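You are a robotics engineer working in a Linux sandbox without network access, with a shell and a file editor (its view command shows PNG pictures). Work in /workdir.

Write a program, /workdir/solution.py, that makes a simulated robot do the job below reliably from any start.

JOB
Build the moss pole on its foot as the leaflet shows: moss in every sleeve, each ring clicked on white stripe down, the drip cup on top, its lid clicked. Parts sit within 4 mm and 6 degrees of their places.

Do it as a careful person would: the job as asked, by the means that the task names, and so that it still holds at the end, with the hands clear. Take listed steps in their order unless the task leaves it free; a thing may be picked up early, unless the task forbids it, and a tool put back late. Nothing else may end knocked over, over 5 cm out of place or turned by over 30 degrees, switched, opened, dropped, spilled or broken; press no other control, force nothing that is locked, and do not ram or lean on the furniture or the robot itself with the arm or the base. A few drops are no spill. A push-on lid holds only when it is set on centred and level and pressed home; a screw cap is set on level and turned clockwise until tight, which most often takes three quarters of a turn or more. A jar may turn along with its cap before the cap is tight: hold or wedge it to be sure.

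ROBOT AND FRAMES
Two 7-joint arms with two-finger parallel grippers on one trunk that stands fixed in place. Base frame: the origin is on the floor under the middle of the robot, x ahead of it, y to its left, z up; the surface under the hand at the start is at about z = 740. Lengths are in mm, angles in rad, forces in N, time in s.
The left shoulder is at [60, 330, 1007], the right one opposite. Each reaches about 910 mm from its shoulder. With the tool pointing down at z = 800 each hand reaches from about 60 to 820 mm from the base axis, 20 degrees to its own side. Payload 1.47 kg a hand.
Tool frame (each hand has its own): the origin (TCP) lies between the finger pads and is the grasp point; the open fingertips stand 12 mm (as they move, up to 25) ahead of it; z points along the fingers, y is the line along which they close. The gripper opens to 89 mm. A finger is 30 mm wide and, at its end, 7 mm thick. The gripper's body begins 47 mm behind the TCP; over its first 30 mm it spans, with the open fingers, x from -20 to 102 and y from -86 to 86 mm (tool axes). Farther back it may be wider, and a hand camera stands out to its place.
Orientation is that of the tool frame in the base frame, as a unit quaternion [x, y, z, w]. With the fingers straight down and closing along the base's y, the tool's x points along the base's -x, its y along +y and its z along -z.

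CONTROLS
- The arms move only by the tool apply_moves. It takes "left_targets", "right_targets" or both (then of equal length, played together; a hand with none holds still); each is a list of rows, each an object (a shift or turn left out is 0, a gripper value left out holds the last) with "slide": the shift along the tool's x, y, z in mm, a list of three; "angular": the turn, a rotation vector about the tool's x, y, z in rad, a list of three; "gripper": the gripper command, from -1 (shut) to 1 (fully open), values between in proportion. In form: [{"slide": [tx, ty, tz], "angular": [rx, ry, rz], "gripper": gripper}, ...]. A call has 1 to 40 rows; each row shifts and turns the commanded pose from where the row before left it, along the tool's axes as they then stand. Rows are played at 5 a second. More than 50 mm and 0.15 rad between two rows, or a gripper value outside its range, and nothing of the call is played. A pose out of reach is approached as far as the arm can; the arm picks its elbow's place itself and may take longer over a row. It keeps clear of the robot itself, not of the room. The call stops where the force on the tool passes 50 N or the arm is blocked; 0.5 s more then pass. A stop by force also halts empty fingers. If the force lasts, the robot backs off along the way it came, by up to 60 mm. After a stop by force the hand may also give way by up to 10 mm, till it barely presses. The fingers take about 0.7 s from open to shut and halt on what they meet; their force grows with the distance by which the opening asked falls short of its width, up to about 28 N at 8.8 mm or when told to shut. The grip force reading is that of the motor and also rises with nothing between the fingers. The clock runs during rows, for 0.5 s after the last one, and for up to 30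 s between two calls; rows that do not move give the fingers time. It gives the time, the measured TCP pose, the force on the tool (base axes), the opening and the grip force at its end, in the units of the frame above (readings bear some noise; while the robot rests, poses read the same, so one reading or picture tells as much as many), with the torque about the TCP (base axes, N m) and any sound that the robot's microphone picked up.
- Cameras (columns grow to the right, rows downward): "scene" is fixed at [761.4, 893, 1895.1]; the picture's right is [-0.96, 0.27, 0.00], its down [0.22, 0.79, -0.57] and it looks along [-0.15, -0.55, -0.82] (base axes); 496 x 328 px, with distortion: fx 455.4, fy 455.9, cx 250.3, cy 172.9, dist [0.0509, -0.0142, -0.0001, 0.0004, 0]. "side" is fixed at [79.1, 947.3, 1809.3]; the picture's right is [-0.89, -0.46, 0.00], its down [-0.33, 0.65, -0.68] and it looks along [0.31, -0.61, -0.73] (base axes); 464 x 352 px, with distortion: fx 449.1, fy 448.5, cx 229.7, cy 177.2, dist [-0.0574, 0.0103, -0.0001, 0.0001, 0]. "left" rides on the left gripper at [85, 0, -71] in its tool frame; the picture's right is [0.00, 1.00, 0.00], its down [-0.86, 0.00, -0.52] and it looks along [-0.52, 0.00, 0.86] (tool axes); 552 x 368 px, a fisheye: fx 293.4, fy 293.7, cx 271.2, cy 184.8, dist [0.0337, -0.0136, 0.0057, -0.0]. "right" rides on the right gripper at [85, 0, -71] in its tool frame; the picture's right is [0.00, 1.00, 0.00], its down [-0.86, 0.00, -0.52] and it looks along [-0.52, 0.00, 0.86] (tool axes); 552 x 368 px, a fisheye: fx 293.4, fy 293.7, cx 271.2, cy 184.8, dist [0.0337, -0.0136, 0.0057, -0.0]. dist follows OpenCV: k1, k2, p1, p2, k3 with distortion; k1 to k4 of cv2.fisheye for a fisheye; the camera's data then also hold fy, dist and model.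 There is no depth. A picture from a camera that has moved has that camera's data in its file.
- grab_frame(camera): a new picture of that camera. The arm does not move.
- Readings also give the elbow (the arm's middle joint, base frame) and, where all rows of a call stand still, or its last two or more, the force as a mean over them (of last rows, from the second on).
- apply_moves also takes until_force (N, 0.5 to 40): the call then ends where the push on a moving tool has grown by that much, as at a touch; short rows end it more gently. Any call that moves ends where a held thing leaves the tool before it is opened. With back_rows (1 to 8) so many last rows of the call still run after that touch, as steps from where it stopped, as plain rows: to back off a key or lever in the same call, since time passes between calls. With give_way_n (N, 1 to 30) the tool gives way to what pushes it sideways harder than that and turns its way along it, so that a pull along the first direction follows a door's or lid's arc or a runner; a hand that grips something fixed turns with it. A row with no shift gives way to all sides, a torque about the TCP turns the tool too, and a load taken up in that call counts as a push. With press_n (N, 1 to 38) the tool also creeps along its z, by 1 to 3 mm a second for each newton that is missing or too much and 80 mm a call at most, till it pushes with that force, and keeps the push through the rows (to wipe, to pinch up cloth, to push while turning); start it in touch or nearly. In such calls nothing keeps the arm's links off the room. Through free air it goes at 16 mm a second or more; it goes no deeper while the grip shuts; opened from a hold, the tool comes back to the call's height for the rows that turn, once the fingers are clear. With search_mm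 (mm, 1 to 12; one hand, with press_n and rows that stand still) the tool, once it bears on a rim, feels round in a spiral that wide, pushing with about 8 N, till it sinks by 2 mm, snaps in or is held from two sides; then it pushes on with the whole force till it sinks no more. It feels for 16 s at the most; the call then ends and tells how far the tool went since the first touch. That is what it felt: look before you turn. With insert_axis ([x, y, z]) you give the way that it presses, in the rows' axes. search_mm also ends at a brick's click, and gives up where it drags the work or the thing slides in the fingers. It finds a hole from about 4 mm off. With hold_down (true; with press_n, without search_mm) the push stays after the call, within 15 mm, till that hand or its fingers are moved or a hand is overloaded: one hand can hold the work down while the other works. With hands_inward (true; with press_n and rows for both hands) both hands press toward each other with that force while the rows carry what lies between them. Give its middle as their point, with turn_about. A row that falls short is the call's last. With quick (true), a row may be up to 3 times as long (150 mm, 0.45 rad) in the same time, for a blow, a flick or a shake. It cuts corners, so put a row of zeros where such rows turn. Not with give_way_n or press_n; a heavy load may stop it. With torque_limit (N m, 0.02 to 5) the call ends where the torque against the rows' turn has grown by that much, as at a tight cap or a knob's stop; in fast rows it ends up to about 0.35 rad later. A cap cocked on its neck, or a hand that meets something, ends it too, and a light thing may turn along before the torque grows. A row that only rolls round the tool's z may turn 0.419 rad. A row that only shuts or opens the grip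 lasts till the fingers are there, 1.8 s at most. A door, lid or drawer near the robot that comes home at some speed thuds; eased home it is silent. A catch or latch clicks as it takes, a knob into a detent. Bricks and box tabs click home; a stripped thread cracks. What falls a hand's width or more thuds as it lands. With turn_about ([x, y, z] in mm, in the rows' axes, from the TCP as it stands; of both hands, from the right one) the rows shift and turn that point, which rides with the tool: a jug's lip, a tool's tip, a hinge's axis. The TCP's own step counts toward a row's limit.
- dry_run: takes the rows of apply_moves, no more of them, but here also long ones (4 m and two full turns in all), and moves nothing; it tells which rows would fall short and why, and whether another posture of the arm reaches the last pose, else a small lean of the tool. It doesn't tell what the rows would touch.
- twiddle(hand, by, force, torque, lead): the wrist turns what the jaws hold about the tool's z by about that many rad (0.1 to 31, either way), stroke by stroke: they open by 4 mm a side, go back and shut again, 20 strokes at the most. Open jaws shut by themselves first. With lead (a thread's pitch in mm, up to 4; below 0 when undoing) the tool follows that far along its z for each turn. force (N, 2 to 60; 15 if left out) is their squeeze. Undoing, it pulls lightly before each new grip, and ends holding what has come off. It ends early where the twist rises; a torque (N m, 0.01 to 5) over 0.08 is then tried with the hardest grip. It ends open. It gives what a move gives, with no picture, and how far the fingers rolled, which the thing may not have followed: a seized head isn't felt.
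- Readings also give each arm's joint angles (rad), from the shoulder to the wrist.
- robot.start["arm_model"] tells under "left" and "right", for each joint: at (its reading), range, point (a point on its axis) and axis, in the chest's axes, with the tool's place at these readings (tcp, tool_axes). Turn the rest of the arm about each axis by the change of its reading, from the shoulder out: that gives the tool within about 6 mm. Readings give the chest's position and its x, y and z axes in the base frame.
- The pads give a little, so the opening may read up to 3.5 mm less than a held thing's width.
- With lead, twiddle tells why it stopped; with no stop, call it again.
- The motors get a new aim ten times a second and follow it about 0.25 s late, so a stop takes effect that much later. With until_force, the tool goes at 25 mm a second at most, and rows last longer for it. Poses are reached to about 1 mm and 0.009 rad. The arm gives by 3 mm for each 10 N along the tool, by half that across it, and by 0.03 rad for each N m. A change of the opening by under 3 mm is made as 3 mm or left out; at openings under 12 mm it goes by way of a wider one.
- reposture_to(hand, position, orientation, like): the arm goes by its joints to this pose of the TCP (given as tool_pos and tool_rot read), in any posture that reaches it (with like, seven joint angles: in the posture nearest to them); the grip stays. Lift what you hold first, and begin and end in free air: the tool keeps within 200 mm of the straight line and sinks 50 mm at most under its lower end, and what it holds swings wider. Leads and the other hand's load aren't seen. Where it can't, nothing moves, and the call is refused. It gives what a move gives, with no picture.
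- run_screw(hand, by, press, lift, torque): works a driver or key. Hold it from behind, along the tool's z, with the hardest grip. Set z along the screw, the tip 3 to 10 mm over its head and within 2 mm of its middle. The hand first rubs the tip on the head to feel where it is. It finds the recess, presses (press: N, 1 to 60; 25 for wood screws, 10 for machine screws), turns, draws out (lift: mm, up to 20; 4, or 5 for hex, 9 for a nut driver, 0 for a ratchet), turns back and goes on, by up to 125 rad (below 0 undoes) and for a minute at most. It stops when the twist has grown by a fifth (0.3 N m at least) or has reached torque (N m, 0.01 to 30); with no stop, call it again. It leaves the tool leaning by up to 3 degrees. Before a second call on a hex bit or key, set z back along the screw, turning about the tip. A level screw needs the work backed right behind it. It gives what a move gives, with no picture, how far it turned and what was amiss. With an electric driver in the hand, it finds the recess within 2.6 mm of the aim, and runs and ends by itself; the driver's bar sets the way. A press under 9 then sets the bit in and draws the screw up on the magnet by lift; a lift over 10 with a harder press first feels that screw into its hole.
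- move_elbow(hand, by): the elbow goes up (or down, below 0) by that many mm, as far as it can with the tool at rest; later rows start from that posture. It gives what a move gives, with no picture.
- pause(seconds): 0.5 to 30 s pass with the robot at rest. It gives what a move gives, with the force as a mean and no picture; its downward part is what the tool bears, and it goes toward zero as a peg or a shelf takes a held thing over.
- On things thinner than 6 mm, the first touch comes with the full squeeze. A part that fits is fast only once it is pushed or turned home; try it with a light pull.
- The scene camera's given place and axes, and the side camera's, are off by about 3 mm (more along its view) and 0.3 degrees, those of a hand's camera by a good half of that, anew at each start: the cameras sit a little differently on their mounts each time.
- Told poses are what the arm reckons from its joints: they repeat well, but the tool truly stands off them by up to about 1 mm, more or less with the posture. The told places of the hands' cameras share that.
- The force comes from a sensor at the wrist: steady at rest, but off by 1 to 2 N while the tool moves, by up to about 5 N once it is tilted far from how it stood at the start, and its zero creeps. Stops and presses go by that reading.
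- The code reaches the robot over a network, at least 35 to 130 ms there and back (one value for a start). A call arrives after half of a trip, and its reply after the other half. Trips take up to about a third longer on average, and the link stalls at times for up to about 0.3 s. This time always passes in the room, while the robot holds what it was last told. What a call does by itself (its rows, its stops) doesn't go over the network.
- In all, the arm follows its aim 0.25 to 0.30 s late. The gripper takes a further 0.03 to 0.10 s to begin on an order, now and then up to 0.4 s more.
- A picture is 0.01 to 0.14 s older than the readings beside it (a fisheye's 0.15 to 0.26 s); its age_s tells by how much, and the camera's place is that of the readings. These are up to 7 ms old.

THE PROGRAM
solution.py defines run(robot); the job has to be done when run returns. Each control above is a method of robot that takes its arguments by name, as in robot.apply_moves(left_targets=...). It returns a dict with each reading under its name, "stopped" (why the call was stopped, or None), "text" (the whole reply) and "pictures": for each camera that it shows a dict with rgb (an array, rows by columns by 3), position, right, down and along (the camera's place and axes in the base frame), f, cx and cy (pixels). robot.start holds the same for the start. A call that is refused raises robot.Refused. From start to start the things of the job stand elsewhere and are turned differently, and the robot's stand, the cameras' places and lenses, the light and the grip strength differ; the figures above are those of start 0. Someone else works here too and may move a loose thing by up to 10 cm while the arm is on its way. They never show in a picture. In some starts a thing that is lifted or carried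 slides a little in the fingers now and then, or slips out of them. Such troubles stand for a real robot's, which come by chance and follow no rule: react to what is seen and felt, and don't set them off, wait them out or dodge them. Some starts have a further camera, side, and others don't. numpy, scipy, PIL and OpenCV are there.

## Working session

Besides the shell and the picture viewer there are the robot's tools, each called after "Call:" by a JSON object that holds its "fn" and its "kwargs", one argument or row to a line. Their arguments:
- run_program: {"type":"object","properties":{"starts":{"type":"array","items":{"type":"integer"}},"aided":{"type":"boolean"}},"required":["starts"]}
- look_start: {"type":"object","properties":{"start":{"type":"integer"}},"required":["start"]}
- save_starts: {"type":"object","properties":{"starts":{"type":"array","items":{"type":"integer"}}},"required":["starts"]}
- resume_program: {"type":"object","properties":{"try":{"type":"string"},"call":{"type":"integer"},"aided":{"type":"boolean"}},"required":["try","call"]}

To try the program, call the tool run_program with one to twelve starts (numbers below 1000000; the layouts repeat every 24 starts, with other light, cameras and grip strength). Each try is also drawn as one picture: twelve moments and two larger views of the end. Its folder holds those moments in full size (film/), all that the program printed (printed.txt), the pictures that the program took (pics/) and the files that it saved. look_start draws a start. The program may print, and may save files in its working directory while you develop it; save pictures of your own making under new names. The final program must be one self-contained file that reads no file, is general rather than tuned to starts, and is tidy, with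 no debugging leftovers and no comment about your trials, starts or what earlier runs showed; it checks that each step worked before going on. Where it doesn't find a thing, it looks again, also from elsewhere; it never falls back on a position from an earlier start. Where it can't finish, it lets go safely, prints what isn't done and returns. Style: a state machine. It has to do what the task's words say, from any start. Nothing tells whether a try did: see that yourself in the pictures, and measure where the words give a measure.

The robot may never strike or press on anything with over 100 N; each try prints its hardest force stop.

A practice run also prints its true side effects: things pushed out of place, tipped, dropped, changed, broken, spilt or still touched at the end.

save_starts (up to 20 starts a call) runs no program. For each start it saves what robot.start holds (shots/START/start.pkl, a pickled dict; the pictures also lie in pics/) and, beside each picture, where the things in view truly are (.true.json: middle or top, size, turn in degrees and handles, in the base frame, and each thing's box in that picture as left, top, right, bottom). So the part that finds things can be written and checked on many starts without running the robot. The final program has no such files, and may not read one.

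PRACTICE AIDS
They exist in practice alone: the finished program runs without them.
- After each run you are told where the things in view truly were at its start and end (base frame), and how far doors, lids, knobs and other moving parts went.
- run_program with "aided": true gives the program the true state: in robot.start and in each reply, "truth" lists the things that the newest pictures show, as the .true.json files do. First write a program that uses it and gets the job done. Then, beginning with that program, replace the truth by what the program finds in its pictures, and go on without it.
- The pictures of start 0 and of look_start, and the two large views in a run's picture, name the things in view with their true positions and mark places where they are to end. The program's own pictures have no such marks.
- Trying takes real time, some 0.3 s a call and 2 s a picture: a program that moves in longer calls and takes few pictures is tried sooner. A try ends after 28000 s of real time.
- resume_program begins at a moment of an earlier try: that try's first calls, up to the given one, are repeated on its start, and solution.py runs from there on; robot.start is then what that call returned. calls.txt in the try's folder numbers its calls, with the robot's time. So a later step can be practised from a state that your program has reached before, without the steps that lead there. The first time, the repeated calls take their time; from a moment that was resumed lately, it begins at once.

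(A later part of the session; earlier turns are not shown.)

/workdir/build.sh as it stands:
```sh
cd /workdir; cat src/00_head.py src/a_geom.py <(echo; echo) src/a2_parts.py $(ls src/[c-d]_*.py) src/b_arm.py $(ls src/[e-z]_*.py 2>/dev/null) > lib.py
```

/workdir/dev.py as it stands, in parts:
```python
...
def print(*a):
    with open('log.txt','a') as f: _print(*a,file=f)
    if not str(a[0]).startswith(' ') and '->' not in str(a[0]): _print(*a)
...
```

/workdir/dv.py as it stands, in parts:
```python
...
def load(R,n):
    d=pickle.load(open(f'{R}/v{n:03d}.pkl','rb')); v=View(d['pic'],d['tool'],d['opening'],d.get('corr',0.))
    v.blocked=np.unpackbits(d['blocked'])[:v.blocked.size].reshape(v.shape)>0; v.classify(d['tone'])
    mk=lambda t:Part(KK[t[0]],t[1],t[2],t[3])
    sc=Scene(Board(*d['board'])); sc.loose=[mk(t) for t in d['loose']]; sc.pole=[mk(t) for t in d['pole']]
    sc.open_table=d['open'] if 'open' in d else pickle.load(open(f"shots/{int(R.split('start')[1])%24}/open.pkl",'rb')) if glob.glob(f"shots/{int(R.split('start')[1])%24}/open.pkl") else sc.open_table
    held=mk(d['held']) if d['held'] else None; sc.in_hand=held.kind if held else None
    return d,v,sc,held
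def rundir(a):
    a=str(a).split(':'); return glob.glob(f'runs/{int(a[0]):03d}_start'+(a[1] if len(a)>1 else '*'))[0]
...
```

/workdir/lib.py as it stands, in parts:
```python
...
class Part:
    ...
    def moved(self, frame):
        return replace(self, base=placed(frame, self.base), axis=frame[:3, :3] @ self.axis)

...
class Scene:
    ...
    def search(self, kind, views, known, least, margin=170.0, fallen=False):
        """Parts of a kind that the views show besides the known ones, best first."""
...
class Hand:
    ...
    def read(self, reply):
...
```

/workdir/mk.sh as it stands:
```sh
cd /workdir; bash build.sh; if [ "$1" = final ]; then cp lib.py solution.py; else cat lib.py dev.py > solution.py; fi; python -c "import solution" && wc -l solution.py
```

```bash
cd /workdir && for s in 5 11 22; do echo == $s; grep -v "refused\|reposture\|TRUE\|!" runs/039_start$s/log.txt | cut -c1-150 | grep -A9 "COCK cup"; done; bash mk.sh
```

```text
== 5
  COCK cup [331.9, 10.1] [-1.5, 5.2, 0.0]
 419.9 v51 check->CHOOSE cpu0.1 cup[500.8, -171.3, 1050.8]/0 q0.95
 422.9 v51 choose->APPROACH cpu1.0 right lid[569.5, -512.4, 762.5]/0 relay=False cost11.2 z[0.0, 0.0, -1.0] q[-1.4, 0.8, 1.3, 1.8, -0.9, 1.2, -1.6]
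 428.6 v52 approach->GRASP cpu0.1 lid[573.0, -516.0, 762.5]/0
 432.8 v53 grasp->CARRY cpu0.1 lid[573.1, -518.0, 762.6]/2 q0.89 held[-2.1, 0.0, 39.1] tilt0.1 w17.7 c-2.5
 434.4 v53 carry->AIM cpu0.1 
 437.1 v54 aim->SEAT cpu0.1  held[-0.9, 1.0, 38.8] tilt0.2 w17.7 c-2.5 qh0.97 n2 rim[501.2, -171.8, 1075.0] qs0.89 seat[500.1, -172.2, 1106.8]
  COCK lid [259.9, 9.6] [0.6, -3.4, 0.0]
 445.4 v55 check->PRESS cpu0.1 lid[501.1, -172.9, 1082.6]/0 q1.00
 453.6 v55 press->CHECK cpu0.0 
== 11
  COCK cup [284.0, 4.9] [2.1, -2.8, 0.0]
 430.2 v53 check->CHOOSE cpu0.1 cup[377.4, 17.1, 1050.7]/0 q1.00
 437.4 v53 choose->APPROACH cpu1.5 right lid[475.0, -259.0, 762.5]/0 relay=False cost11.9 z[0.0, 0.0, -1.0] q[1.7, -0.6, -1.5, 2.3, -0.7, 1.1, 0.7]
 443.1 v54 approach->GRASP cpu0.1 lid[472.7, -259.5, 762.5]/0
 447.1 v55 grasp->CARRY cpu0.1 lid[472.6, -260.0, 762.7]/2 q0.86 held[-0.1, 0.0, 38.9] tilt0.0 w17.7 c2.0
 450.6 v55 carry->AIM cpu0.4 
 453.3 v56 aim->SEAT cpu0.1  held[1.3, -0.5, 38.9] tilt0.4 w17.7 c2.0 qh0.88 n2 rim[377.0, 17.6, 1075.1] qs0.98 seat[376.2, 16.1, 1107.0]
  COCK lid [210.5, 10.0] [2.6, -2.7, 0.0]
 461.6 v57 check->STRAIGHTEN cpu0.1 lid[376.5, 14.1, 1081.5]/0 q0.86
 466.9 v57 straighten->CARRY cpu0.0 
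== 22
  COCK cup [168.8, 6.1] [1.9, 4.1, 0.0]
 370.9 v47 check->STRAIGHTEN cpu0.4 cup[488.5, 57.2, 1050.2]/0 q0.26
 380.2 v47 straighten->CHECK cpu0.0 
 383.2 v48 check->STRAIGHTEN cpu0.3 cup[485.5, 54.6, 1049.5]/0 q0.27
 392.4 v48 straighten->CHECK cpu0.0 
 395.5 v49 check->CHOOSE cpu0.1 cup[487.5, 59.2, 1050.7]/0 q0.97
 401.9 v49 choose->APPROACH cpu1.3 right lid[553.0, -284.2, 762.5]/0 relay=False cost15.0 z[0.0, 0.0, -1.0] q[2.3, -0.4, -2.1, 2.1, -0.4, 0.9, -0.9]
 407.5 v50 approach->GRASP cpu0.1 lid[551.5, -286.1, 762.5]/0
 411.4 v51 grasp->CARRY cpu0.1 lid[551.3, -287.1, 762.6]/1 q0.95 held[-0.7, 0.0, 40.1] tilt-0.1 w17.5 c-0.9
 418.3 v51 carry->AIM cpu0.7 
2010 solution.py
```

Call:
{"fn": "run_program", "kwargs": {
  "starts": [71,72,73,74,75,76,77,78,79,80,81,82],
  "aided": true
}}

```text
start 71: the program ran to its end; ended at 414 s after 246 calls; force stops 0; side effects: none; picture: runs/040_start71/film.png
truly, at the start (base frame, mm): cast pole foot middle [380.0, -25.0, 763.0], turned -145.0 degrees; black mesh sleeve middle [415.0, 401.0, 791.0], turned -161.0 degrees; pressed moss core middle [260.0, 132.0, 788.0], turned 172.0 degrees; black mesh sleeve middle [397.0, 131.0, 791.0], turned 134.0 degrees; pressed moss core middle [224.0, 301.0, 788.0], turned -38.0 degrees; black mesh sleeve middle [437.0, 294.0, 791.0], turned -69.0 degrees; pressed moss core middle [430.0, 209.0, 788.0], turned -41.0 degrees; white drip cup middle [518.0, -2.0, 774.0], turned 156.0 degrees; green joining ring middle [301.0, -320.0, 763.0], turned -76.0 degrees; green joining ring middle [505.0, -176.0, 763.0], turned 110.0 degrees; green joining ring middle [284.0, -429.0, 763.0], turned 86.0 degrees; blue drip lid middle [371.0, -416.0, 762.0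], turned 88.0 degrees; moss pole kit board middle [380.0, -10.0, 744.0], turned -90.0 degrees; moss pole leaflet middle [755.0, -152.0, 873.0], turned -72.0 degrees
truly, at the end (base frame, mm): cast pole foot middle [380.0, -25.0, 763.0], turned -145.0 degrees; black mesh sleeve middle [381.0, -24.0, 979.0], turned 95.0 degrees; pressed moss core middle [381.0, -25.0, 803.0], turned 153.0 degrees; black mesh sleeve middle [380.0, -25.0, 803.0], turned -151.0 degrees; pressed moss core middle [382.0, -23.0, 979.0], turned -22.0 degrees; black mesh sleeve middle [381.0, -24.0, 891.0], turned -160.0 degrees; pressed moss core middle [381.0, -24.0, 891.0], turned -10.0 degrees; white drip cup middle [381.0, -24.0, 1050.0], turned 170.0 degrees; green joining ring middle [381.0, -24.0, 939.0], turned -63.0 degrees; green joining ring middle [380.0, -25.0, 851.0], turned 125.0 degrees; green joining ring middle [381.0, -24.0, 1027.0], turned 177.0 degrees; blue drip lid middle [381.0, -24.0, 1082.0], turned 177.0 degrees
The moss pole is built.

start 72: the program ran to its end; ended at 414 s after 263 calls; force stops 0; side effects: none; picture: runs/040_start72/film.png
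truly, at the start (base frame, mm): cast pole foot middle [454.0, 46.0, 763.0], turned -83.0 degrees; black mesh sleeve middle [576.0, 273.0, 791.0], turned -104.0 degrees; pressed moss core middle [486.0, 163.0, 788.0], turned 149.0 degrees; black mesh sleeve middle [601.0, 66.0, 791.0], turned -141.0 degrees; pressed moss core middle [522.0, 510.0, 760.0], turned 177.0 degrees; black mesh sleeve middle [535.0, 381.0, 791.0], turned -143.0 degrees; pressed moss core middle [661.0, 293.0, 788.0], turned 165.0 degrees; white drip cup middle [677.0, -11.0, 774.0], turned 5.0 degrees; green joining ring middle [591.0, -34.0, 763.0], turned 168.0 degrees; green joining ring middle [412.0, -212.0, 763.0], turned 144.0 degrees; green joining ring middle [415.0, -310.0, 763.0], turned 26.0 degrees; blue drip lid middle [627.0, -213.0, 762.0], turned 29.0 degrees; moss pole kit board middle [530.0, 42.0, 744.0], turned -90.0 degrees
truly, at the end (base frame, mm): cast pole foot middle [454.0, 46.0, 763.0], turned -83.0 degrees; black mesh sleeve middle [454.0, 46.0, 891.0], turned -138.0 degrees; pressed moss core middle [454.0, 45.0, 803.0], turned 135.0 degrees; black mesh sleeve middle [454.0, 46.0, 803.0], turned -158.0 degrees; pressed moss core middle [453.0, 47.0, 979.0], turned 174.0 degrees; black mesh sleeve middle [454.0, 47.0, 979.0], turned 141.0 degrees; pressed moss core middle [455.0, 47.0, 891.0], turned 132.0 degrees; white drip cup middle [453.0, 46.0, 1050.0], turned 49.0 degrees; green joining ring middle [454.0, 46.0, 851.0], turned 165.0 degrees; green joining ring middle [454.0, 46.0, 939.0], turned 156.0 degrees; green joining ring middle [454.0, 47.0, 1027.0], turned 116.0 degrees; blue drip lid middle [453.0, 46.0, 1082.0], turned 28.0 degrees
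The moss pole is built.

start 73: the program ran to its end; ended at 445 s after 265 calls; force stops 0; side effects: none; picture: runs/040_start73/film.png
truly, at the start (base frame, mm): cast pole foot middle [488.0, -59.0, 763.0], turned 143.0 degrees; black mesh sleeve middle [572.0, 356.0, 791.0], turned 150.0 degrees; pressed moss core middle [526.0, 178.0, 788.0], turned -165.0 degrees; black mesh sleeve middle [583.0, 77.0, 791.0], turned 130.0 degrees; pressed moss core middle [484.0, 99.0, 788.0], turned 19.0 degrees; black mesh sleeve middle [448.0, 196.0, 791.0], turned -14.0 degrees; pressed moss core middle [343.0, 43.0, 788.0], turned 37.0 degrees; white drip cup middle [550.0, -277.0, 774.0], turned -147.0 degrees; green joining ring middle [332.0, -142.0, 763.0], turned -41.0 degrees; green joining ring middle [321.0, -35.0, 763.0], turned 166.0 degrees; green joining ring middle [385.0, -296.0, 763.0], turned -165.0 degrees; blue drip lid middle [529.0, -393.0, 762.0], turned -133.0 degrees; moss pole kit board middle [480.0, -61.0, 744.0], turned -91.0 degrees
truly, at the end (base frame, mm): cast pole foot middle [488.0, -59.0, 763.0], turned 143.0 degrees; black mesh sleeve middle [487.0, -58.0, 891.0], turned 61.0 degrees; pressed moss core middle [487.0, -59.0, 891.0], turned -179.0 degrees; black mesh sleeve middle [488.0, -59.0, 803.0], turned 99.0 degrees; pressed moss core middle [487.0, -58.0, 803.0], turned 10.0 degrees; black mesh sleeve middle [487.0, -59.0, 979.0], turned -87.0 degrees; pressed moss core middle [488.0, -59.0, 979.0], turned 43.0 degrees; white drip cup middle [488.0, -59.0, 1050.0], turned -118.0 degrees; green joining ring middle [488.0, -59.0, 851.0], turned -25.0 degrees; green joining ring middle [487.0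, -58.0, 939.0], turned 108.0 degrees; green joining ring middle [487.0, -59.0, 1027.0], turned -103.0 degrees; blue drip lid middle [488.0, -59.0, 1082.0], turned -119.0 degrees
Step 4: the hand met something on its way down.
Step 4: the sleeve is not where it was seen.
The moss pole is built.

start 74: the program ran to its end; ended at 400 s after 244 calls; force stops 0; side effects: none; picture: runs/040_start74/film.png
truly, at the start (base frame, mm): cast pole foot middle [556.0, -120.0, 763.0], turned 177.0 degrees; black mesh sleeve middle [523.0, 42.0, 791.0], turned -169.0 degrees; pressed moss core middle [515.0, 315.0, 788.0], turned 144.0 degrees; black mesh sleeve middle [613.0, 102.0, 791.0], turned 1.0 degrees; pressed moss core middle [419.0, 185.0, 788.0], turned -123.0 degrees; black mesh sleeve middle [590.0, 278.0, 791.0], turned 36.0 degrees; pressed moss core middle [613.0, 30.0, 788.0], turned -57.0 degrees; white drip cup middle [648.0, -234.0, 774.0], turned -57.0 degrees; green joining ring middle [407.0, 44.0, 763.0], turned -77.0 degrees; green joining ring middle [388.0, -418.0, 763.0], turned 27.0 degrees; green joining ring middle [413.0, -322.0, 763.0], turned 17.0 degrees; blue drip lid middle [520.0, -473.0, 762.0], turned 53.0 degrees; moss pole kit board middle [538.0, -92.0, 744.0], turned -89.0 degrees
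truly, at the end (base frame, mm): cast pole foot middle [556.0, -120.0, 763.0], turned 177.0 degrees; black mesh sleeve middle [556.0, -120.0, 803.0], turned 179.0 degrees; pressed moss core middle [556.0, -121.0, 979.0], turned -170.0 degrees; black mesh sleeve middle [556.0, -120.0, 891.0], turned -45.0 degrees; pressed moss core middle [557.0, -121.0, 891.0], turned -154.0 degrees; black mesh sleeve middle [556.0, -121.0, 979.0], turned -56.0 degrees; pressed moss core middle [556.0, -121.0, 803.0], turned -67.0 degrees; white drip cup middle [556.0, -121.0, 1050.0], turned -27.0 degrees; green joining ring middle [556.0, -120.0, 851.0], turned -89.0 degrees; green joining ring middle [556.0, -121.0, 1027.0], turned 116.0 degrees; green joining ring middle [556.0, -120.0, 939.0], turned 93.0 degrees; blue drip lid middle [556.0, -121.0, 1082.0], turned 52.0 degrees
The moss pole is built.

start 75: the program ran to its end; ended at 393 s after 240 calls; force stops 0; side effects: none; picture: runs/040_start75/film.png
truly, at the start (base frame, mm): cast pole foot middle [345.0, -124.0, 763.0], turned -92.0 degrees; black mesh sleeve middle [578.0, 56.0, 791.0], turned -76.0 degrees; pressed moss core middle [296.0, 12.0, 788.0], turned 70.0 degrees; black mesh sleeve middle [546.0, -205.0, 791.0], turned -74.0 degrees; pressed moss core middle [310.0, 78.0, 788.0], turned -15.0 degrees; black mesh sleeve middle [397.0, 178.0, 791.0], turned -122.0 degrees; pressed moss core middle [410.0, 56.0, 788.0], turned 82.0 degrees; white drip cup middle [255.0, -447.0, 770.0], turned -167.0 degrees; green joining ring middle [284.0, -326.0, 763.0], turned -1.0 degrees; green joining ring middle [401.0, -381.0, 763.0], turned 70.0 degrees; green joining ring middle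 [374.0, -541.0, 763.0], turned 82.0 degrees; blue drip lid middle [499.0, -466.0, 762.0], turned -84.0 degrees; moss pole kit board middle [430.0, -160.0, 744.0], turned -90.0 degrees; moss pole leaflet middle [775.0, -309.0, 873.0], turned -101.0 degrees
truly, at the end (base frame, mm): cast pole foot middle [345.0, -124.0, 763.0], turned -92.0 degrees; black mesh sleeve middle [345.0, -124.0, 803.0], turned -108.0 degrees; pressed moss core middle [344.0, -123.0, 891.0], turned 93.0 degrees; black mesh sleeve middle [345.0, -124.0, 891.0], turned -47.0 degrees; pressed moss core middle [344.0, -123.0, 979.0], turned -29.0 degrees; black mesh sleeve middle [345.0, -124.0, 979.0], turned -91.0 degrees; pressed moss core middle [344.0, -124.0, 803.0], turned 27.0 degrees; white drip cup middle [345.0, -124.0, 1050.0], turned -33.0 degrees; green joining ring middle [345.0, -124.0, 851.0], turned -32.0 degrees; green joining ring middle [345.0, -124.0, 939.0], turned 81.0 degrees; green joining ring middle [345.0, -124.0, 1027.0], turned 173.0 degrees; blue drip lid middle [345.0, -124.0, 1082.0], turned -39.0 degrees
The moss pole is built.

start 76: the program ran to its end; ended at 456 s after 269 calls; force stops 0; side effects: none; picture: runs/040_start76/film.png
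truly, at the start (base frame, mm): cast pole foot middle [492.0, -76.0, 763.0], turned -88.0 degrees; black mesh sleeve middle [328.0, 0.0, 791.0], turned -176.0 degrees; pressed moss core middle [498.0, 166.0, 788.0], turned -144.0 degrees; black mesh sleeve middle [478.0, 337.0, 791.0], turned -90.0 degrees; pressed moss core middle [453.0, 100.0, 788.0], turned -168.0 degrees; black mesh sleeve middle [436.0, 242.0, 791.0], turned 161.0 degrees; pressed moss core middle [381.0, 391.0, 760.0], turned 2.0 degrees; white drip cup middle [405.0, -315.0, 774.0], turned -23.0 degrees; green joining ring middle [620.0, -280.0, 763.0], turned -112.0 degrees; green joining ring middle [369.0, -102.0, 763.0], turned 71.0 degrees; green joining ring middle [353.0, -401.0, 763.0], turned 177.0 degrees; blue drip lid middle [462.0, -472.0, 762.0], turned 167.0 degrees; moss pole kit board middle [485.0, -75.0, 744.0], turned -88.0 degrees
truly, at the end (base frame, mm): cast pole foot middle [492.0, -76.0, 763.0], turned -88.0 degrees; black mesh sleeve middle [492.0, -76.0, 803.0], turned 169.0 degrees; pressed moss core middle [493.0, -76.0, 891.0], turned -159.0 degrees; black mesh sleeve middle [493.0, -76.0, 979.0], turned -145.0 degrees; pressed moss core middle [494.0, -77.0, 803.0], turned 169.0 degrees; black mesh sleeve middle [493.0, -76.0, 891.0], turned 132.0 degrees; pressed moss core middle [493.0, -77.0, 979.0], turned 38.0 degrees; white drip cup middle [493.0, -76.0, 1050.0], turned 20.0 degrees; green joining ring middle [493.0, -76.0, 939.0], turned -80.0 degrees; green joining ring middle [492.0, -76.0, 851.0], turned 72.0 degrees; green joining ring middle [493.0, -76.0, 1027.0], turned 176.0 degrees; blue drip lid middle [493.0, -76.0, 1082.0], turned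 -89.0 degrees
Step 2: the moss is not where it was seen.
The moss pole is built.

start 77: the program ran to its end; ended at 385 s after 244 calls; force stops 0; side effects: none; picture: runs/040_start77/film.png
truly, at the start (base frame, mm): cast pole foot middle [498.0, -172.0, 763.0], turned 101.0 degrees; black mesh sleeve middle [429.0, -55.0, 791.0], turned 180.0 degrees; pressed moss core middle [640.0, 247.0, 788.0], turned 63.0 degrees; black mesh sleeve middle [656.0, -14.0, 791.0], turned -52.0 degrees; pressed moss core middle [567.0, 92.0, 788.0], turned 63.0 degrees; black mesh sleeve middle [520.0, 193.0, 791.0], turned 119.0 degrees; pressed moss core middle [404.0, 169.0, 788.0], turned -2.0 degrees; white drip cup middle [629.0, -258.0, 774.0], turned -130.0 degrees; green joining ring middle [363.0, -167.0, 763.0], turned -64.0 degrees; green joining ring middle [574.0, -348.0, 763.0], turned -107.0 degrees; green joining ring middle [397.0, -539.0, 763.0], turned 122.0 degrees; blue drip lid middle [571.0, -515.0, 762.0], turned -57.0 degrees; moss pole kit board middle [527.0, -135.0, 744.0], turned -87.0 degrees
truly, at the end (base frame, mm): cast pole foot middle [498.0, -172.0, 763.0], turned 101.0 degrees; black mesh sleeve middle [499.0, -172.0, 803.0], turned 150.0 degrees; pressed moss core middle [499.0, -173.0, 979.0], turned -11.0 degrees; black mesh sleeve middle [498.0, -172.0, 891.0], turned -69.0 degrees; pressed moss core middle [500.0, -172.0, 803.0], turned 17.0 degrees; black mesh sleeve middle [499.0, -172.0, 979.0], turned 28.0 degrees; pressed moss core middle [499.0, -171.0, 891.0], turned -3.0 degrees; white drip cup middle [499.0, -172.0, 1050.0], turned -54.0 degrees; green joining ring middle [499.0, -172.0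, 851.0], turned -6.0 degrees; green joining ring middle [498.0, -172.0, 939.0], turned -139.0 degrees; green joining ring middle [499.0, -172.0, 1027.0], turned -179.0 degrees; blue drip lid middle [499.0, -172.0, 1082.0], turned 18.0 degrees
The moss pole is built.

start 78: the program ran to its end; ended at 404 s after 249 calls; force stops 0; side effects: none; picture: runs/040_start78/film.png
truly, at the start (base frame, mm): cast pole foot middle [505.0, -62.0, 763.0], turned -114.0 degrees; black mesh sleeve middle [373.0, -3.0, 791.0], turned 162.0 degrees; pressed moss core middle [387.0, 74.0, 788.0], turned -25.0 degrees; black mesh sleeve middle [628.0, -12.0, 791.0], turned 97.0 degrees; pressed moss core middle [415.0, 142.0, 788.0], turned 150.0 degrees; black mesh sleeve middle [501.0, 295.0, 791.0], turned 122.0 degrees; pressed moss core middle [363.0, 223.0, 788.0], turned -47.0 degrees; white drip cup middle [622.0, 73.0, 774.0], turned -168.0 degrees; green joining ring middle [423.0, -216.0, 763.0], turned -136.0 degrees; green joining ring middle [347.0, -75.0, 763.0], turned -3.0 degrees; green joining ring middle [329.0, -408.0, 763.0], turned 88.0 degrees; blue drip lid middle [568.0, -340.0, 762.0], turned 17.0 degrees; moss pole kit board middle [481.0, -39.0, 744.0], turned -91.0 degrees
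truly, at the end (base frame, mm): cast pole foot middle [505.0, -62.0, 763.0], turned -114.0 degrees; black mesh sleeve middle [504.0, -61.0, 891.0], turned 175.0 degrees; pressed moss core middle [504.0, -63.0, 803.0], turned -38.0 degrees; black mesh sleeve middle [505.0, -62.0, 803.0], turned 97.0 degrees; pressed moss core middle [505.0, -62.0, 891.0], turned 99.0 degrees; black mesh sleeve middle [505.0, -62.0, 979.0], turned 0.0 degrees; pressed moss core middle [504.0, -61.0, 979.0], turned -108.0 degrees; white drip cup middle [505.0, -62.0, 1050.0], turned 161.0 degrees; green joining ring middle [505.0, -62.0, 851.0], turned -121.0 degrees; green joining ring middle [504.0, -61.0, 939.0], turned -4.0 degrees; green joining ring middle [505.0, -62.0, 1027.0], turned -169.0 degrees; blue drip lid middle [505.0, -62.0, 1082.0], turned 15.0 degrees
The moss pole is built.

start 79: the program ran to its end; ended at 403 s after 251 calls; force stops 0; side effects: none; picture: runs/040_start79/film.png
truly, at the start (base frame, mm): cast pole foot middle [435.0, -53.0, 763.0], turned 2.0 degrees; black mesh sleeve middle [531.0, -163.0, 791.0], turned -48.0 degrees; pressed moss core middle [380.0, 130.0, 788.0], turned 21.0 degrees; black mesh sleeve middle [476.0, 128.0, 791.0], turned 141.0 degrees; pressed moss core middle [301.0, 161.0, 788.0], turned 10.0 degrees; black mesh sleeve middle [368.0, 308.0, 791.0], turned 152.0 degrees; pressed moss core middle [539.0, 397.0, 788.0], turned 131.0 degrees; white drip cup middle [315.0, -33.0, 774.0], turned -54.0 degrees; green joining ring middle [258.0, -256.0, 761.0], turned 2.0 degrees; green joining ring middle [404.0, -197.0, 763.0], turned -61.0 degrees; green joining ring middle [294.0, -349.0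, 763.0], turned 2.0 degrees; blue drip lid middle [440.0, -286.0, 762.0], turned -113.0 degrees; moss pole kit board middle [424.0, -6.0, 744.0], turned -89.0 degrees
truly, at the end (base frame, mm): cast pole foot middle [435.0, -53.0, 763.0], turned 2.0 degrees; black mesh sleeve middle [435.0, -53.0, 803.0], turned -36.0 degrees; pressed moss core middle [435.0, -54.0, 803.0], turned 70.0 degrees; black mesh sleeve middle [435.0, -53.0, 891.0], turned 110.0 degrees; pressed moss core middle [436.0, -52.0, 891.0], turned -10.0 degrees; black mesh sleeve middle [436.0, -53.0, 979.0], turned 47.0 degrees; pressed moss core middle [435.0, -53.0, 979.0], turned 114.0 degrees; white drip cup middle [436.0, -52.0, 1050.0], turned -39.0 degrees; green joining ring middle [435.0, -53.0, 939.0], turned 62.0 degrees; green joining ring middle [435.0, -53.0, 851.0], turned -49.0 degrees; green joining ring middle [436.0, -53.0, 1027.0], turned 77.0 degrees; blue drip lid middle [436.0, -52.0, 1082.0], turned -54.0 degrees
The moss pole is built.

start 80: the program ran to its end; ended at 409 s after 255 calls; force stops 0; side effects: none; picture: runs/040_start80/film.png
truly, at the start (base frame, mm): cast pole foot middle [490.0, 14.0, 763.0], turned 6.0 degrees; black mesh sleeve middle [523.0, 179.0, 791.0], turned 84.0 degrees; pressed moss core middle [370.0, 250.0, 788.0], turned 110.0 degrees; black mesh sleeve middle [347.0, 405.0, 791.0], turned 25.0 degrees; pressed moss core middle [623.0, 219.0, 788.0], turned 109.0 degrees; black mesh sleeve middle [461.0, 367.0, 791.0], turned 102.0 degrees; pressed moss core middle [326.0, 137.0, 788.0], turned 134.0 degrees; white drip cup middle [630.0, -123.0, 774.0], turned 117.0 degrees; green joining ring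 middle [432.0, -156.0, 763.0], turned -176.0 degrees; green joining ring middle [308.0, -219.0, 761.0], turned 142.0 degrees; green joining ring middle [328.0, -74.0, 763.0], turned 110.0 degrees; blue drip lid middle [563.0, -290.0, 762.0], turned -94.0 degrees; moss pole kit board middle [480.0, -10.0, 744.0], turned -90.0 degrees; moss pole leaflet middle [850.0, -111.0, 873.0], turned -101.0 degrees
truly, at the end (base frame, mm): cast pole foot middle [490.0, 14.0, 763.0], turned 6.0 degrees; black mesh sleeve middle [491.0, 14.0, 803.0], turned 68.0 degrees; pressed moss core middle [489.0, 15.0, 979.0], turned 64.0 degrees; black mesh sleeve middle [490.0, 14.0, 979.0], turned -82.0 degrees; pressed moss core middle [490.0, 14.0, 891.0], turned 66.0 degrees; black mesh sleeve middle [491.0, 14.0, 891.0], turned 13.0 degrees; pressed moss core middle [491.0, 13.0, 803.0], turned 100.0 degrees; white drip cup middle [491.0, 14.0, 1050.0], turned 159.0 degrees; green joining ring middle [491.0, 14.0, 851.0], turned -162.0 degrees; green joining ring middle [490.0, 14.0, 1027.0], turned -159.0 degrees; green joining ring middle [491.0, 14.0, 939.0], turned 141.0 degrees; blue drip lid middle [491.0, 14.0, 1082.0], turned -79.0 degrees
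Step 10: the cup is not between the fingers.
Step 10: the cup is not where it was seen.
The moss pole is built.

start 81: the program ran to its end; ended at 425 s after 257 calls; force stops 0; side effects: none; picture: runs/040_start81/film.png
truly, at the start (base frame, mm): cast pole foot middle [291.0, -20.0, 763.0], turned 116.0 degrees; black mesh sleeve middle [522.0, 199.0, 791.0], turned 176.0 degrees; pressed moss core middle [503.0, 83.0, 788.0], turned -34.0 degrees; black mesh sleeve middle [494.0, -160.0, 791.0], turned 142.0 degrees; pressed moss core middle [383.0, 99.0, 788.0], turned -169.0 degrees; black mesh sleeve middle [389.0, 238.0, 791.0], turned 28.0 degrees; pressed moss core middle [431.0, 357.0, 760.0], turned 2.0 degrees; white drip cup middle [484.0, -67.0, 774.0], turned 33.0 degrees; green joining ring middle [277.0, -187.0, 763.0], turned -19.0 degrees; green joining ring middle [349.0, -313.0, 763.0], turned 172.0 degrees; green joining ring middle [277.0, -493.0, 763.0], turned 39.0 degrees; blue drip lid middle [462.0, -396.0, 762.0], turned -63.0 degrees; moss pole kit board middle [380.0, -110.0, 744.0], turned -90.0 degrees; moss pole leaflet middle [742.0, -200.0, 873.0], turned -93.0 degrees
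truly, at the end (base frame, mm): cast pole foot middle [291.0, -20.0, 763.0], turned 116.0 degrees; black mesh sleeve middle [291.0, -19.0, 891.0], turned -171.0 degrees; pressed moss core middle [291.0, -21.0, 891.0], turned -36.0 degrees; black mesh sleeve middle [291.0, -19.0, 803.0], turned 158.0 degrees; pressed moss core middle [291.0, -18.0, 803.0], turned -174.0 degrees; black mesh sleeve middle [291.0, -20.0, 979.0], turned 43.0 degrees; pressed moss core middle [290.0, -21.0, 979.0], turned -51.0 degrees; white drip cup middle [291.0, -19.0, 1050.0], turned 78.0 degrees; green joining ring middle [291.0, -19.0, 851.0], turned -35.0 degrees; green joining ring middle [291.0, -19.0, 939.0], turned -177.0 degrees; green joining ring middle [291.0, -20.0, 1027.0], turned 171.0 degrees; blue drip lid middle [291.0, -19.0, 1082.0], turned -18.0 degrees
The moss pole is built.

start 82: the program ran to its end; ended at 815 s after 386 calls; force stops 0; side effects: none; picture: runs/040_start82/film.png
truly, at the start (base frame, mm): cast pole foot middle [415.0, 40.0, 763.0], turned -90.0 degrees; black mesh sleeve middle [342.0, -71.0, 791.0], turned 65.0 degrees; pressed moss core middle [346.0, 235.0, 788.0], turned -128.0 degrees; black mesh sleeve middle [317.0, 448.0, 791.0], turned -88.0 degrees; pressed moss core middle [461.0, 204.0, 788.0], turned -154.0 degrees; black mesh sleeve middle [415.0, 372.0, 791.0], turned -57.0 degrees; pressed moss core middle [278.0, 104.0, 788.0], turned -53.0 degrees; white drip cup middle [355.0, -184.0, 774.0], turned -79.0 degrees; green joining ring middle [221.0, 13.0, 763.0], turned 20.0 degrees; green joining ring middle [511.0, -133.0, 763.0], turned -107.0 degrees; green joining ring middle [211.0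, -198.0, 762.0], turned -106.0 degrees; blue drip lid middle [398.0, -277.0, 762.0], turned -44.0 degrees; moss pole leaflet middle [680.0, -35.0, 873.0], turned -92.0 degrees; moss pole kit board middle [380.0, 40.0, 744.0], turned -90.0 degrees
truly, at the end (base frame, mm): cast pole foot middle [415.0, 40.0, 763.0], turned -90.0 degrees; black mesh sleeve middle [415.0, 40.0, 803.0], turned 84.0 degrees; pressed moss core middle [553.0, 149.0, 769.0], turned -69.0 degrees; black mesh sleeve middle [321.0, 453.0, 791.0], turned -90.0 degrees; pressed moss core middle [414.0, 39.0, 803.0], turned -149.0 degrees; black mesh sleeve middle [554.0, 150.0, 771.0], turned -62.0 degrees; pressed moss core middle [278.0, 104.0, 788.0], turned -53.0 degrees; white drip cup middle [355.0, -184.0, 774.0], turned -79.0 degrees; green joining ring middle [221.0, 13.0, 763.0], turned 20.0 degrees; green joining ring middle [415.0, 40.0, 851.0], turned -71.0 degrees; green joining ring middle [508.0, 139.0, 779.0], turned 40.0 degrees; blue drip lid middle [398.0, -277.0, 762.0], turned -44.0 degrees
Step 7: the sleeve did not find its seat.
Step 7: the pole's top is not to be seen.
Step 7: the pole's top is not to be seen.
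Step 7: the pole's top is not to be seen.
Step 7: the pole's top is not to be seen.
Step 7: the pole's top is not to be seen.
Step 7: the pole's top is not to be seen.
Step 7: the pole's top is not to be seen.
Step 7: the pole's top is not to be seen.
Step 7: the pole's top is not to be seen.
Step 7: the pole's top is not to be seen.
Step 7: the pole's top is not to be seen.
Step 7: the pole's top is not to be seen.
Step 7: the pole's top is not to be seen.
Step 7: the pole's top is not to be seen.
Not done, because the pole's top is not to be seen. Still to go on the pole: sleeve, moss, ring, cup, lid.
```

```bash
cd /workdir && grep -v "refused\|reposture" runs/040_start82/log.txt | cut -c1-220 | sed -n '28,72p'; grep -n "" runs/040_start82/calls.txt | sed -n '112,150p' | cut -c1-200
```

```text
 143.2 v17 approach->GRASP cpu0.1 sleeve[414.7, 372.2, 791.5]/0
 147.9 v18 grasp->CARRY cpu0.1 sleeve[415.2, 371.9, 791.2]/0 q0.98 held[-0.9, 0.0, 77.5] tilt0.0 w47.3 c-3.3
 151.4 v18 carry->AIM cpu0.6 
 154.2 v19 aim->SEAT cpu0.1  held[-2.4, -0.7, 78.9] tilt0.6 w47.3 c-3.0 qh0.97 n2 rim[414.6, 40.8, 865.3] qs0.94 seat[416.3, 40.5, 928.2]
      !159.3 left at [415.5, 40.8, 926.9] F[-0.4, -0.7, 0.6] w47.3  the force on the tool changed by as much as was asked []
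 160.3 v19 seat->CHECK cpu0.0  at[417.0, 41.2, 926.8] clicks=0
 163.7 v20 check->CHOOSE cpu0.1 sleeve[415.0, 41.2, 890.8]/0 q0.84
 173.3 v20 choose->APPROACH cpu3.4 right moss[344.1, 236.3, 788.5]/0 relay=False cost7.4 z[0.0, 0.0, -1.0] q[0.6, 0.8, 0.7, 1.4, -0.5, 1.2, 2.2]
 177.9 v21 approach->GRASP cpu0.1 moss[347.9, 232.1, 788.5]/0
 182.7 v22 grasp->CARRY cpu0.1 moss[348.1, 232.4, 788.6]/1 q0.94 held[0.0, -0.0, 81.0] tilt0.0 w40.1 c1.0
 184.3 v22 carry->AIM cpu0.1 
 187.0 v23 aim->SEAT cpu0.1  held[-1.2, 0.4, 80.6] tilt1.7 w40.1 c1.0 qh0.97 n2 rim[415.9, 37.0, 934.1] qs1.00 seat[415.9, 38.2, 932.6]
 195.1 v23 seat->CHECK cpu0.0  at[416.0, 38.9, 961.9] clicks=0
 198.5 v24 check->CHOOSE cpu0.1 sleeve[415.4, 36.9, 891.0]/0 q0.81
 207.9 v24 choose->APPROACH cpu3.2 left ring[208.3, -196.9, 761.5]/16 relay=False cost12.5 z[0.27, 0.0, -0.96] q[0.6, 0.5, 0.9, 1.9, -0.8, 1.1, 1.9]
 214.3 v25 approach->GRASP cpu0.1 ring[211.6, -197.4, 762.1]/17
 219.1 v26 grasp->CARRY cpu0.1 ring[211.1, -197.5, 762.1]/16 q0.98 held[0.1, -0.0, 24.5] tilt1.3 w55.7 c-3.0
 221.3 v26 carry->AIM cpu0.1 
 224.1 v27 aim->SEAT cpu0.1  held[0.2, -0.2, 24.0] tilt1.2 w55.7 c-2.8 qh0.97 n2 rim[415.0, 40.8, 934.3] qs1.00 seat[414.4, 40.4, 948.2]
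      !228.5 left at [415.5, 40.1, 950.1] F[-0.3, -0.1, 1.0] w55.7  the force on the tool changed by as much as was asked []
      !231.8 left at [418.4, 38.2, 943.6] F[-2.0, 1.3, 21.4] w55.7 None ['heard: snap']
      push end [418.4, 38.2, 943.6] F[-2.0, 1.3, 21.4]
 234.1 v27 seat->CHECK cpu0.0  at[414.9, 40.3, 943.1] clicks=1
 237.5 v28 check->CHOOSE cpu0.1 ring[414.9, 40.4, 938.6]/0 q1.00
 242.3 v28 choose->APPROACH cpu1.6 left sleeve[313.8, 449.6, 791.5]/0 relay=False cost18.4 z[-0.34, -0.19, -0.92] q[-1.5, -0.3, 1.0, 2.4, 0.3, 1.3, -0.2]
 246.8 v29 approach->GRASP cpu0.1 sleeve[315.7, 448.7, 791.5]/0
 251.6 v30 grasp->CARRY cpu0.1 sleeve[315.4, 448.3, 791.0]/1 q0.84 held[23.3, -0.0, 78.7] tilt-22.3 w47.5 c-3.0
 255.7 v30 carry->AIM cpu0.4 
 259.1 v31 aim->SEAT cpu0.3  held[22.8, -0.5, 78.8] tilt-22.6 w47.5 c-2.8 qh0.84 n38 rim[414.9, 40.5, 953.3] qs0.99 seat[424.8, 42.7, 1018.7]
      !262.9 left at [426.5, 43.3, 1033.9] F[0.1, -0.1, 0.7] w47.5  the force on the tool changed by as much as was asked []
      !264.6 left at [425.7, 43.4, 1033.1] F[-0.1, 0.2, 1.7] w47.5  the force on the tool changed by as much as was asked []
      !273.8 left at [421.7, 43.6, 1023.3] F[-0.2, -0.1, 0.4] w47.5  it sank and bears again, or is held from two sides ['the left tool went since the first touch: [-4.0, 0.2, -9.7]']
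      !275.3 left at [422.1, 43.5, 1023.2] F[-0.3, -0.6, 1.2] w47.5  the force on the tool changed by as much as was asked []
Step 7: the sleeve did not find its seat.
 276.4 v31 seat->CARRY cpu0.0  held[22.8, -0.5, 78.8] tilt-22.6 w47.5 c-2.8 at[422.1, 43.8, 1059.1] clicks=0
 278.3 v31 carry->AIM cpu0.1 
Step 7: the pole's top is not to be seen.
 279.4 v32 aim->SURVEY cpu0.4  held[27.5, -0.1, 78.6] tilt-25.9 w47.5 c-2.8 qh0.64 n48 rimNone qs0.04 seat[424.8, 42.7, 1018.7]
      !285.4 left at [380.0, 200.2, 1130.0] F[0.2, 0.1, -0.1] w47.5 None ['heard: thud, thud']
 311.1 v36 survey->CARRY cpu1.4 board[376.0, 40.0] moss[276.2, 104.9, 788.5]/0 ring[219.3, 13.2, 763.5]/0 lid[396.8, -276.4, 762.5]/0 cup[353.6, -183.1, 774.0]/0 foot[413.7, 41.7, 763.0]/0 sleeve[413.7, 41.7, 803.5]/0 mo
 315.8 v36 carry->AIM cpu0.1 
Step 7: the pole's top is not to be seen.
 316.9 v37 aim->SURVEY cpu0.2  held[31.8, 0.1, 74.4] tilt-29.6 w47.5 c-2.8 qh0.98 n12 rimNone qs0.00 seat[424.8, 42.7, 1018.7]
 349.5 v41 survey->CARRY cpu1.5 board[376.0, 40.0] moss[276.5, 104.9, 788.5]/0 ring[219.5, 13.3, 763.5]/0 lid[397.0, -276.3, 762.5]/0 cup[353.7, -183.1, 774.0]/0 foot[413.8, 41.7, 763.0]/0 sleeve[413.8, 41.7, 803.5]/0 mo
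 358.0 v41 carry->AIM cpu0.3 
112:112 195.1 s apply_moves
113:113 196.1 s apply_moves
114:114 197.4 s apply_moves
115:115 198.5 s pause
116:116 198.6 s grab_frame
117:117 204.3 s reposture_to
118:118 206.7 s reposture_to
119:119 207.9 s reposture_to
120:120 209.0 s pause
121:121 209.1 s grab_frame
122:122 214.3 s apply_moves
123:123 215.4 s pause
124:124 215.6 s grab_frame
125:125 217.5 s apply_moves
126:126 219.1 s apply_moves
127:127 221.3 s reposture_to
128:128 222.5 s pause
129:129 222.6 s grab_frame
130:130 224.1 s apply_moves
131:131 225.2 s pause
132:132 228.5 s apply_moves
133:133 231.8 s apply_moves
134:134 232.8 s apply_moves
135:135 234.1 s apply_moves
136:136 235.4 s apply_moves
137:137 236.4 s apply_moves
138:138 237.5 s pause
139:139 237.6 s grab_frame
140:140 240.8 s reposture_to
141:141 242.3 s reposture_to
142:142 243.4 s pause
143:143 243.5 s grab_frame
144:144 246.8 s apply_moves
145:145 247.9 s pause
146:146 248.0 s grab_frame
147:147 249.9 s apply_moves
148:148 251.6 s apply_moves
149:149 254.5 s reposture_to
150:150 255.7 s reposture_to
```

```bash
cd /workdir && export OMP_NUM_THREADS=1 && python dv.py 40:82 o 30 31 32 37 && python - <<'EOF'
from dv import *
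for n in (29,30,31,32,33):
    d,v,sc,held=load(rundir('40:82'),n)
    print(n,d['state'],np.round(d['tool'][:3,3],1),np.round(d['tool'][:3,2],2),np.round(d['tool'][:3,0],2), held and (np.round(held.moved(d['tool']).middle,1),np.round(held.moved(d['tool']).axis,3)))
    for t in d['truth']:
        if t['name'].split()[-1] in('sleeve','ring') and t['centre'][2]>780: print('    ',t['name'],t['centre'],t['tilt'])
EOF
```

```text
29 approach [321.4 453.9 890.8] [-0.34 -0.2  -0.92] [ 0.8   0.46 -0.39] None
     black mesh sleeve [415.0, 40.0, 803.0] 0
     black mesh sleeve [317.0, 448.0, 791.0] 0
     black mesh sleeve [415.0, 40.0, 891.0] 0
     green joining ring [415.0, 40.0, 851.0] 0
     green joining ring [415.0, 40.0, 939.0] 0
30 grasp [323.3 453.2 831.3] [-0.34 -0.2  -0.92] [ 0.8   0.46 -0.39] None
     black mesh sleeve [415.0, 40.0, 803.0] 0
     black mesh sleeve [317.0, 448.0, 791.0] 0
     black mesh sleeve [415.0, 40.0, 891.0] 0
     green joining ring [415.0, 40.0, 851.0] 0
     green joining ring [415.0, 40.0, 939.0] 0
31 aim [ 408.6   39.8 1060.1] [-0.38 -0.1  -0.92] [ 0.89  0.24 -0.39] (array([ 399.8,   37.4, 1021. ]), array([ 0.001, -0.   ,  1.   ]))
     black mesh sleeve [415.0, 40.0, 803.0] 0
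     black mesh sleeve [401.0, 38.0, 1021.0] 0
     black mesh sleeve [415.0, 40.0, 891.0] 0
     green joining ring [415.0, 40.0, 851.0] 0
     green joining ring [415.0, 40.0, 939.0] 0
32 aim [ 411.3   35.1 1060. ] [-0.2  -0.34 -0.92] [ 0.46  0.8  -0.4 ] (array([ 405.9,   26.5, 1021.1]), array([-0.002,  0.002,  1.   ]))
     black mesh sleeve [415.0, 40.0, 803.0] 0
     black mesh sleeve [409.0, 31.0, 1022.0] 8
     black mesh sleeve [410.0, 33.0, 929.0] 2
     green joining ring [415.0, 40.0, 851.0] 0
     green joining ring [411.0, 35.0, 976.0] 2
33 survey [ 380.   200.1 1130.1] [-0.24  0.09 -0.97] [-0.91  0.33  0.26] (array([ 362.6,  206.3, 1092.9]), array([ 0.626, -0.229,  0.745]))
     black mesh sleeve [415.0, 40.0, 803.0] 0
     black mesh sleeve [361.0, 207.0, 1097.0] 47
     green joining ring [415.0, 40.0, 851.0] 0
```

View /workdir/v/a.png

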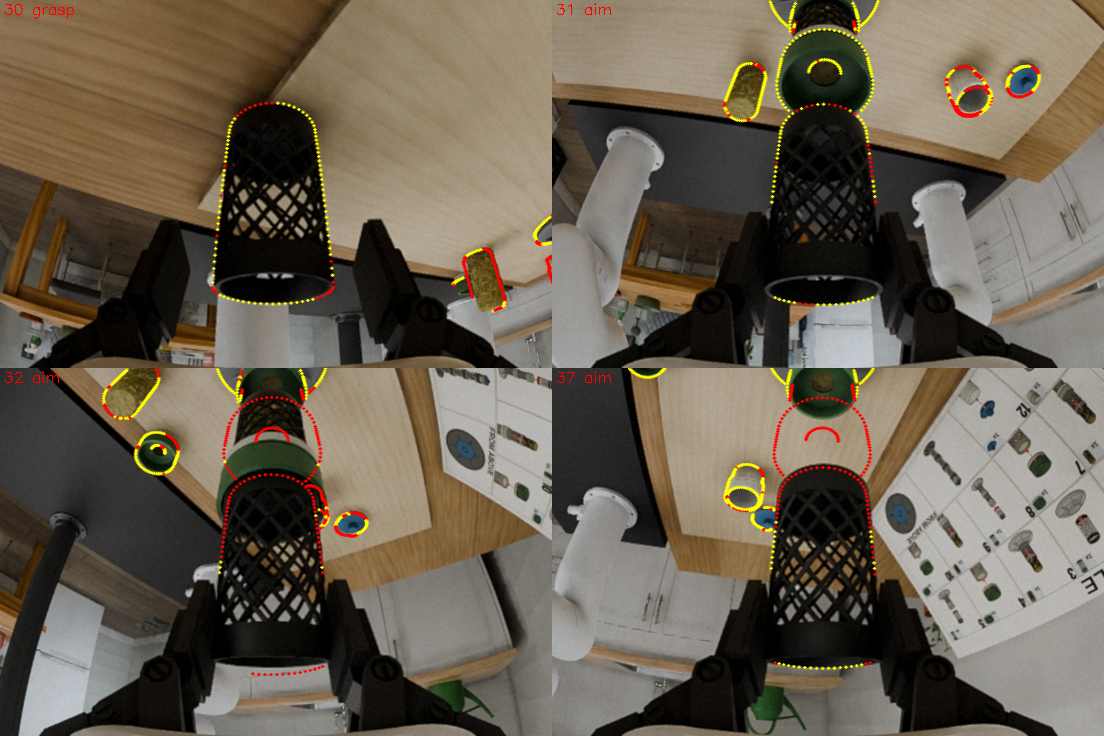

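```bash
cd /workdir && cat > t_seat.py <<'EOF'
import glob,re,sys,numpy as np,collections
ST=['sleeve','moss','ring']*3+['cup','lid']
rows=[]
for R in sorted(glob.glob('runs/0*')):
    if not int(sys.argv[1])<=int(R[5:8])<=int(sys.argv[2]): continue
    try: L=open(R+'/log.txt').read().split('\n')
    except: continue
    if any(k in l for l in L for k in('COCK','DRAG','LETGO')): continue
    kind=None
    for i,l in enumerate(L):
        m=re.search(r'approach->GRASP \S+ (\w+)\[',l)
        if m: kind=m.group(1)
        if 'aim->SEAT' in l:
            seat=np.array(eval(re.search(r'seat(\[.*?\])',l).group(1))); tilt=float(re.search(r'tilt(\S+)',l).group(1))
            st=[];j=i+1
            while j<len(L) and 'seat->' not in L[j]:
                m=re.search(r'!\S+ \w+ at (\[.*?\])',L[j])
                if m: st.append((np.array(eval(m.group(1)))-seat,L[j]))
                j+=1
            if j<len(L): rows.append((R[5:],kind,tilt,st,L[j].split()[2],seat))
c=collections.Counter()
for R,k,t,st,res,seat in rows:
    lim={'moss':35}.get(k,4)
    caught=bool(st) and st[0][0][2]>lim
    c[k,abs(t)>6,caught]+=1
    if caught: print(R,k,t,round(seat[2]),[np.round(s[0],1).tolist()+(['S'] if 'since' in s[1] else []) for s in st],res)
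print(sorted(c.items()))
for k in('sleeve','ring','cup','lid'):
  for tl in (0,1):
    o=np.array([st[0][0] for R,kk,t,st,res,_ in rows if kk==k and st and (abs(t)>6)==tl])
    if len(o): print(k,tl,len(o),'lateral',np.round(np.percentile(np.hypot(o[:,0],o[:,1]),[50,90,99]),1),'z',np.round(np.percentile(o[:,2],[1,10,50,90]),1))
EOF
python t_seat.py 14 40
```

```text
014_start16 sleeve 0.6 839 [[-0.3, 0.1, 10.7], [-3.6, 2.4, -0.6, 'S']] seat->CHECK
022_start42 sleeve 0.3 839 [[-0.8, -0.4, 10.6], [3.0, 2.9, -0.2, 'S']] seat->CHECK
022_start42 moss 1.8 845 [[1.1, 0.0, 81.1], [1.9, -2.7, 78.8, 'S'], [3.0, -1.7, 78.8]] seat->CARRY
022_start42 moss 4.9 845 [[-0.2, 0.7, 78.2], [0.6, 1.5, 77.4, 'S'], [1.3, 1.6, 77.7]] seat->CARRY
022_start42 moss 6.0 845 [[-0.2, 0.5, 78.3], [-0.2, 0.3, 77.4, 'S'], [1.2, 1.0, 77.8]] seat->CARRY
022_start42 moss 8.0 844 [[0.1, 0.1, 78.7], [-0.1, 1.0, 78.0, 'S'], [1.8, 1.5, 78.3]] seat->CARRY
022_start42 moss 10.7 844 [[1.0, -0.7, 78.5], [0.9, -0.2, 78.0, 'S'], [2.9, 1.4, 77.9]] seat->CARRY
022_start42 moss 0.6 845 [[0.4, 0.4, 78.7], [0.5, 0.7, 77.9, 'S'], [1.7, 0.2, 78.2]] seat->CARRY
022_start42 moss 2.5 844 [[0.2, 0.8, 79.0], [0.0, 0.7, 78.3, 'S'], [0.5, 0.8, 78.6]] seat->CARRY
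022_start42 moss 4.8 844 [[0.5, -0.7, 78.7], [0.3, -0.8, 78.2, 'S'], [0.0, -0.6, 78.6]] seat->CARRY
022_start42 moss 6.4 844 [[0.1, -0.3, 78.4], [-0.3, -0.1, 77.8, 'S'], [0.0, 0.5, 78.1]] seat->CARRY
022_start42 moss 7.9 843 [[-0.8, -0.1, 79.0], [-1.2, -1.3, 78.2, 'S'], [-1.0, -1.1, 78.7]] seat->CARRY
022_start42 moss 11.1 843 [[0.0, -0.1, 79.0], [0.3, -1.3, 78.1, 'S'], [1.5, -3.0, 78.3]] seat->GIVE_UP
035_start59 sleeve -23.1 929 [[-0.2, 0.4, 11.2], [-0.3, -0.7, -4.5]] seat->CHECK
035_start59 sleeve -21.5 1020 [[0.6, 0.4, 8.6], [0.8, 0.5, 8.6], [1.6, 0.5, 8.2, 'S'], [1.0, -0.3, -4.0]] seat->CHECK
035_start61 ring 0.2 861 [[0.3, 0.6, 5.6], [1.7, 3.7, 4.0], [3.3, 7.6, -6.9]] seat->CHECK
040_start82 sleeve -22.6 1019 [[1.7, 0.6, 15.2], [0.9, 0.7, 14.4], [-3.1, 0.9, 4.6, 'S'], [-2.7, 0.8, 4.5]] seat->CARRY
[(('cup', False, np.False_), 53), (('cup', True, np.False_), 17), (('lid', False, np.False_), 68), (('lid', True, np.False_), 2), (('moss', False, False), 184), (('moss', False, np.True_), 6), (('moss', True, False), 29), (('moss', True, np.True_), 5), (('ring', False, np.False_), 189), (('ring', False, np.True_), 1), (('ring', True, np.False_), 23), (('sleeve', False, np.False_), 165), (('sleeve', False, np.True_), 2), (('sleeve', True, np.False_), 44), (('sleeve', True, np.True_), 3)]
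sleeve 0 167 lateral [0.6 1.1 1.3] z [-2.2 -1.4 -0.4  0.4]
sleeve 1 47 lateral [0.6 1.2 1.7] z [-2.4 -1.3 -0.4  1. ]
ring 0 190 lateral [0.6 1.1 1.4] z [-2.8  1.5  2.1  2.7]
ring 1 23 lateral [0.7 1.1 1.3] z [-2.7  1.   2.2  3. ]
cup 0 53 lateral [0.5 1.  1.3] z [-2.6  0.   0.5  0.9]
cup 1 17 lateral [0.6 0.9 1. ] z [-0.8  0.1  0.8  1.3]
lid 0 68 lateral [0.7 1.2 1.4] z [-1.   1.   1.5  2. ]
lid 1 2 lateral [0.4 0.4 0.4] z [0.5 0.6 1.  1.4]
```

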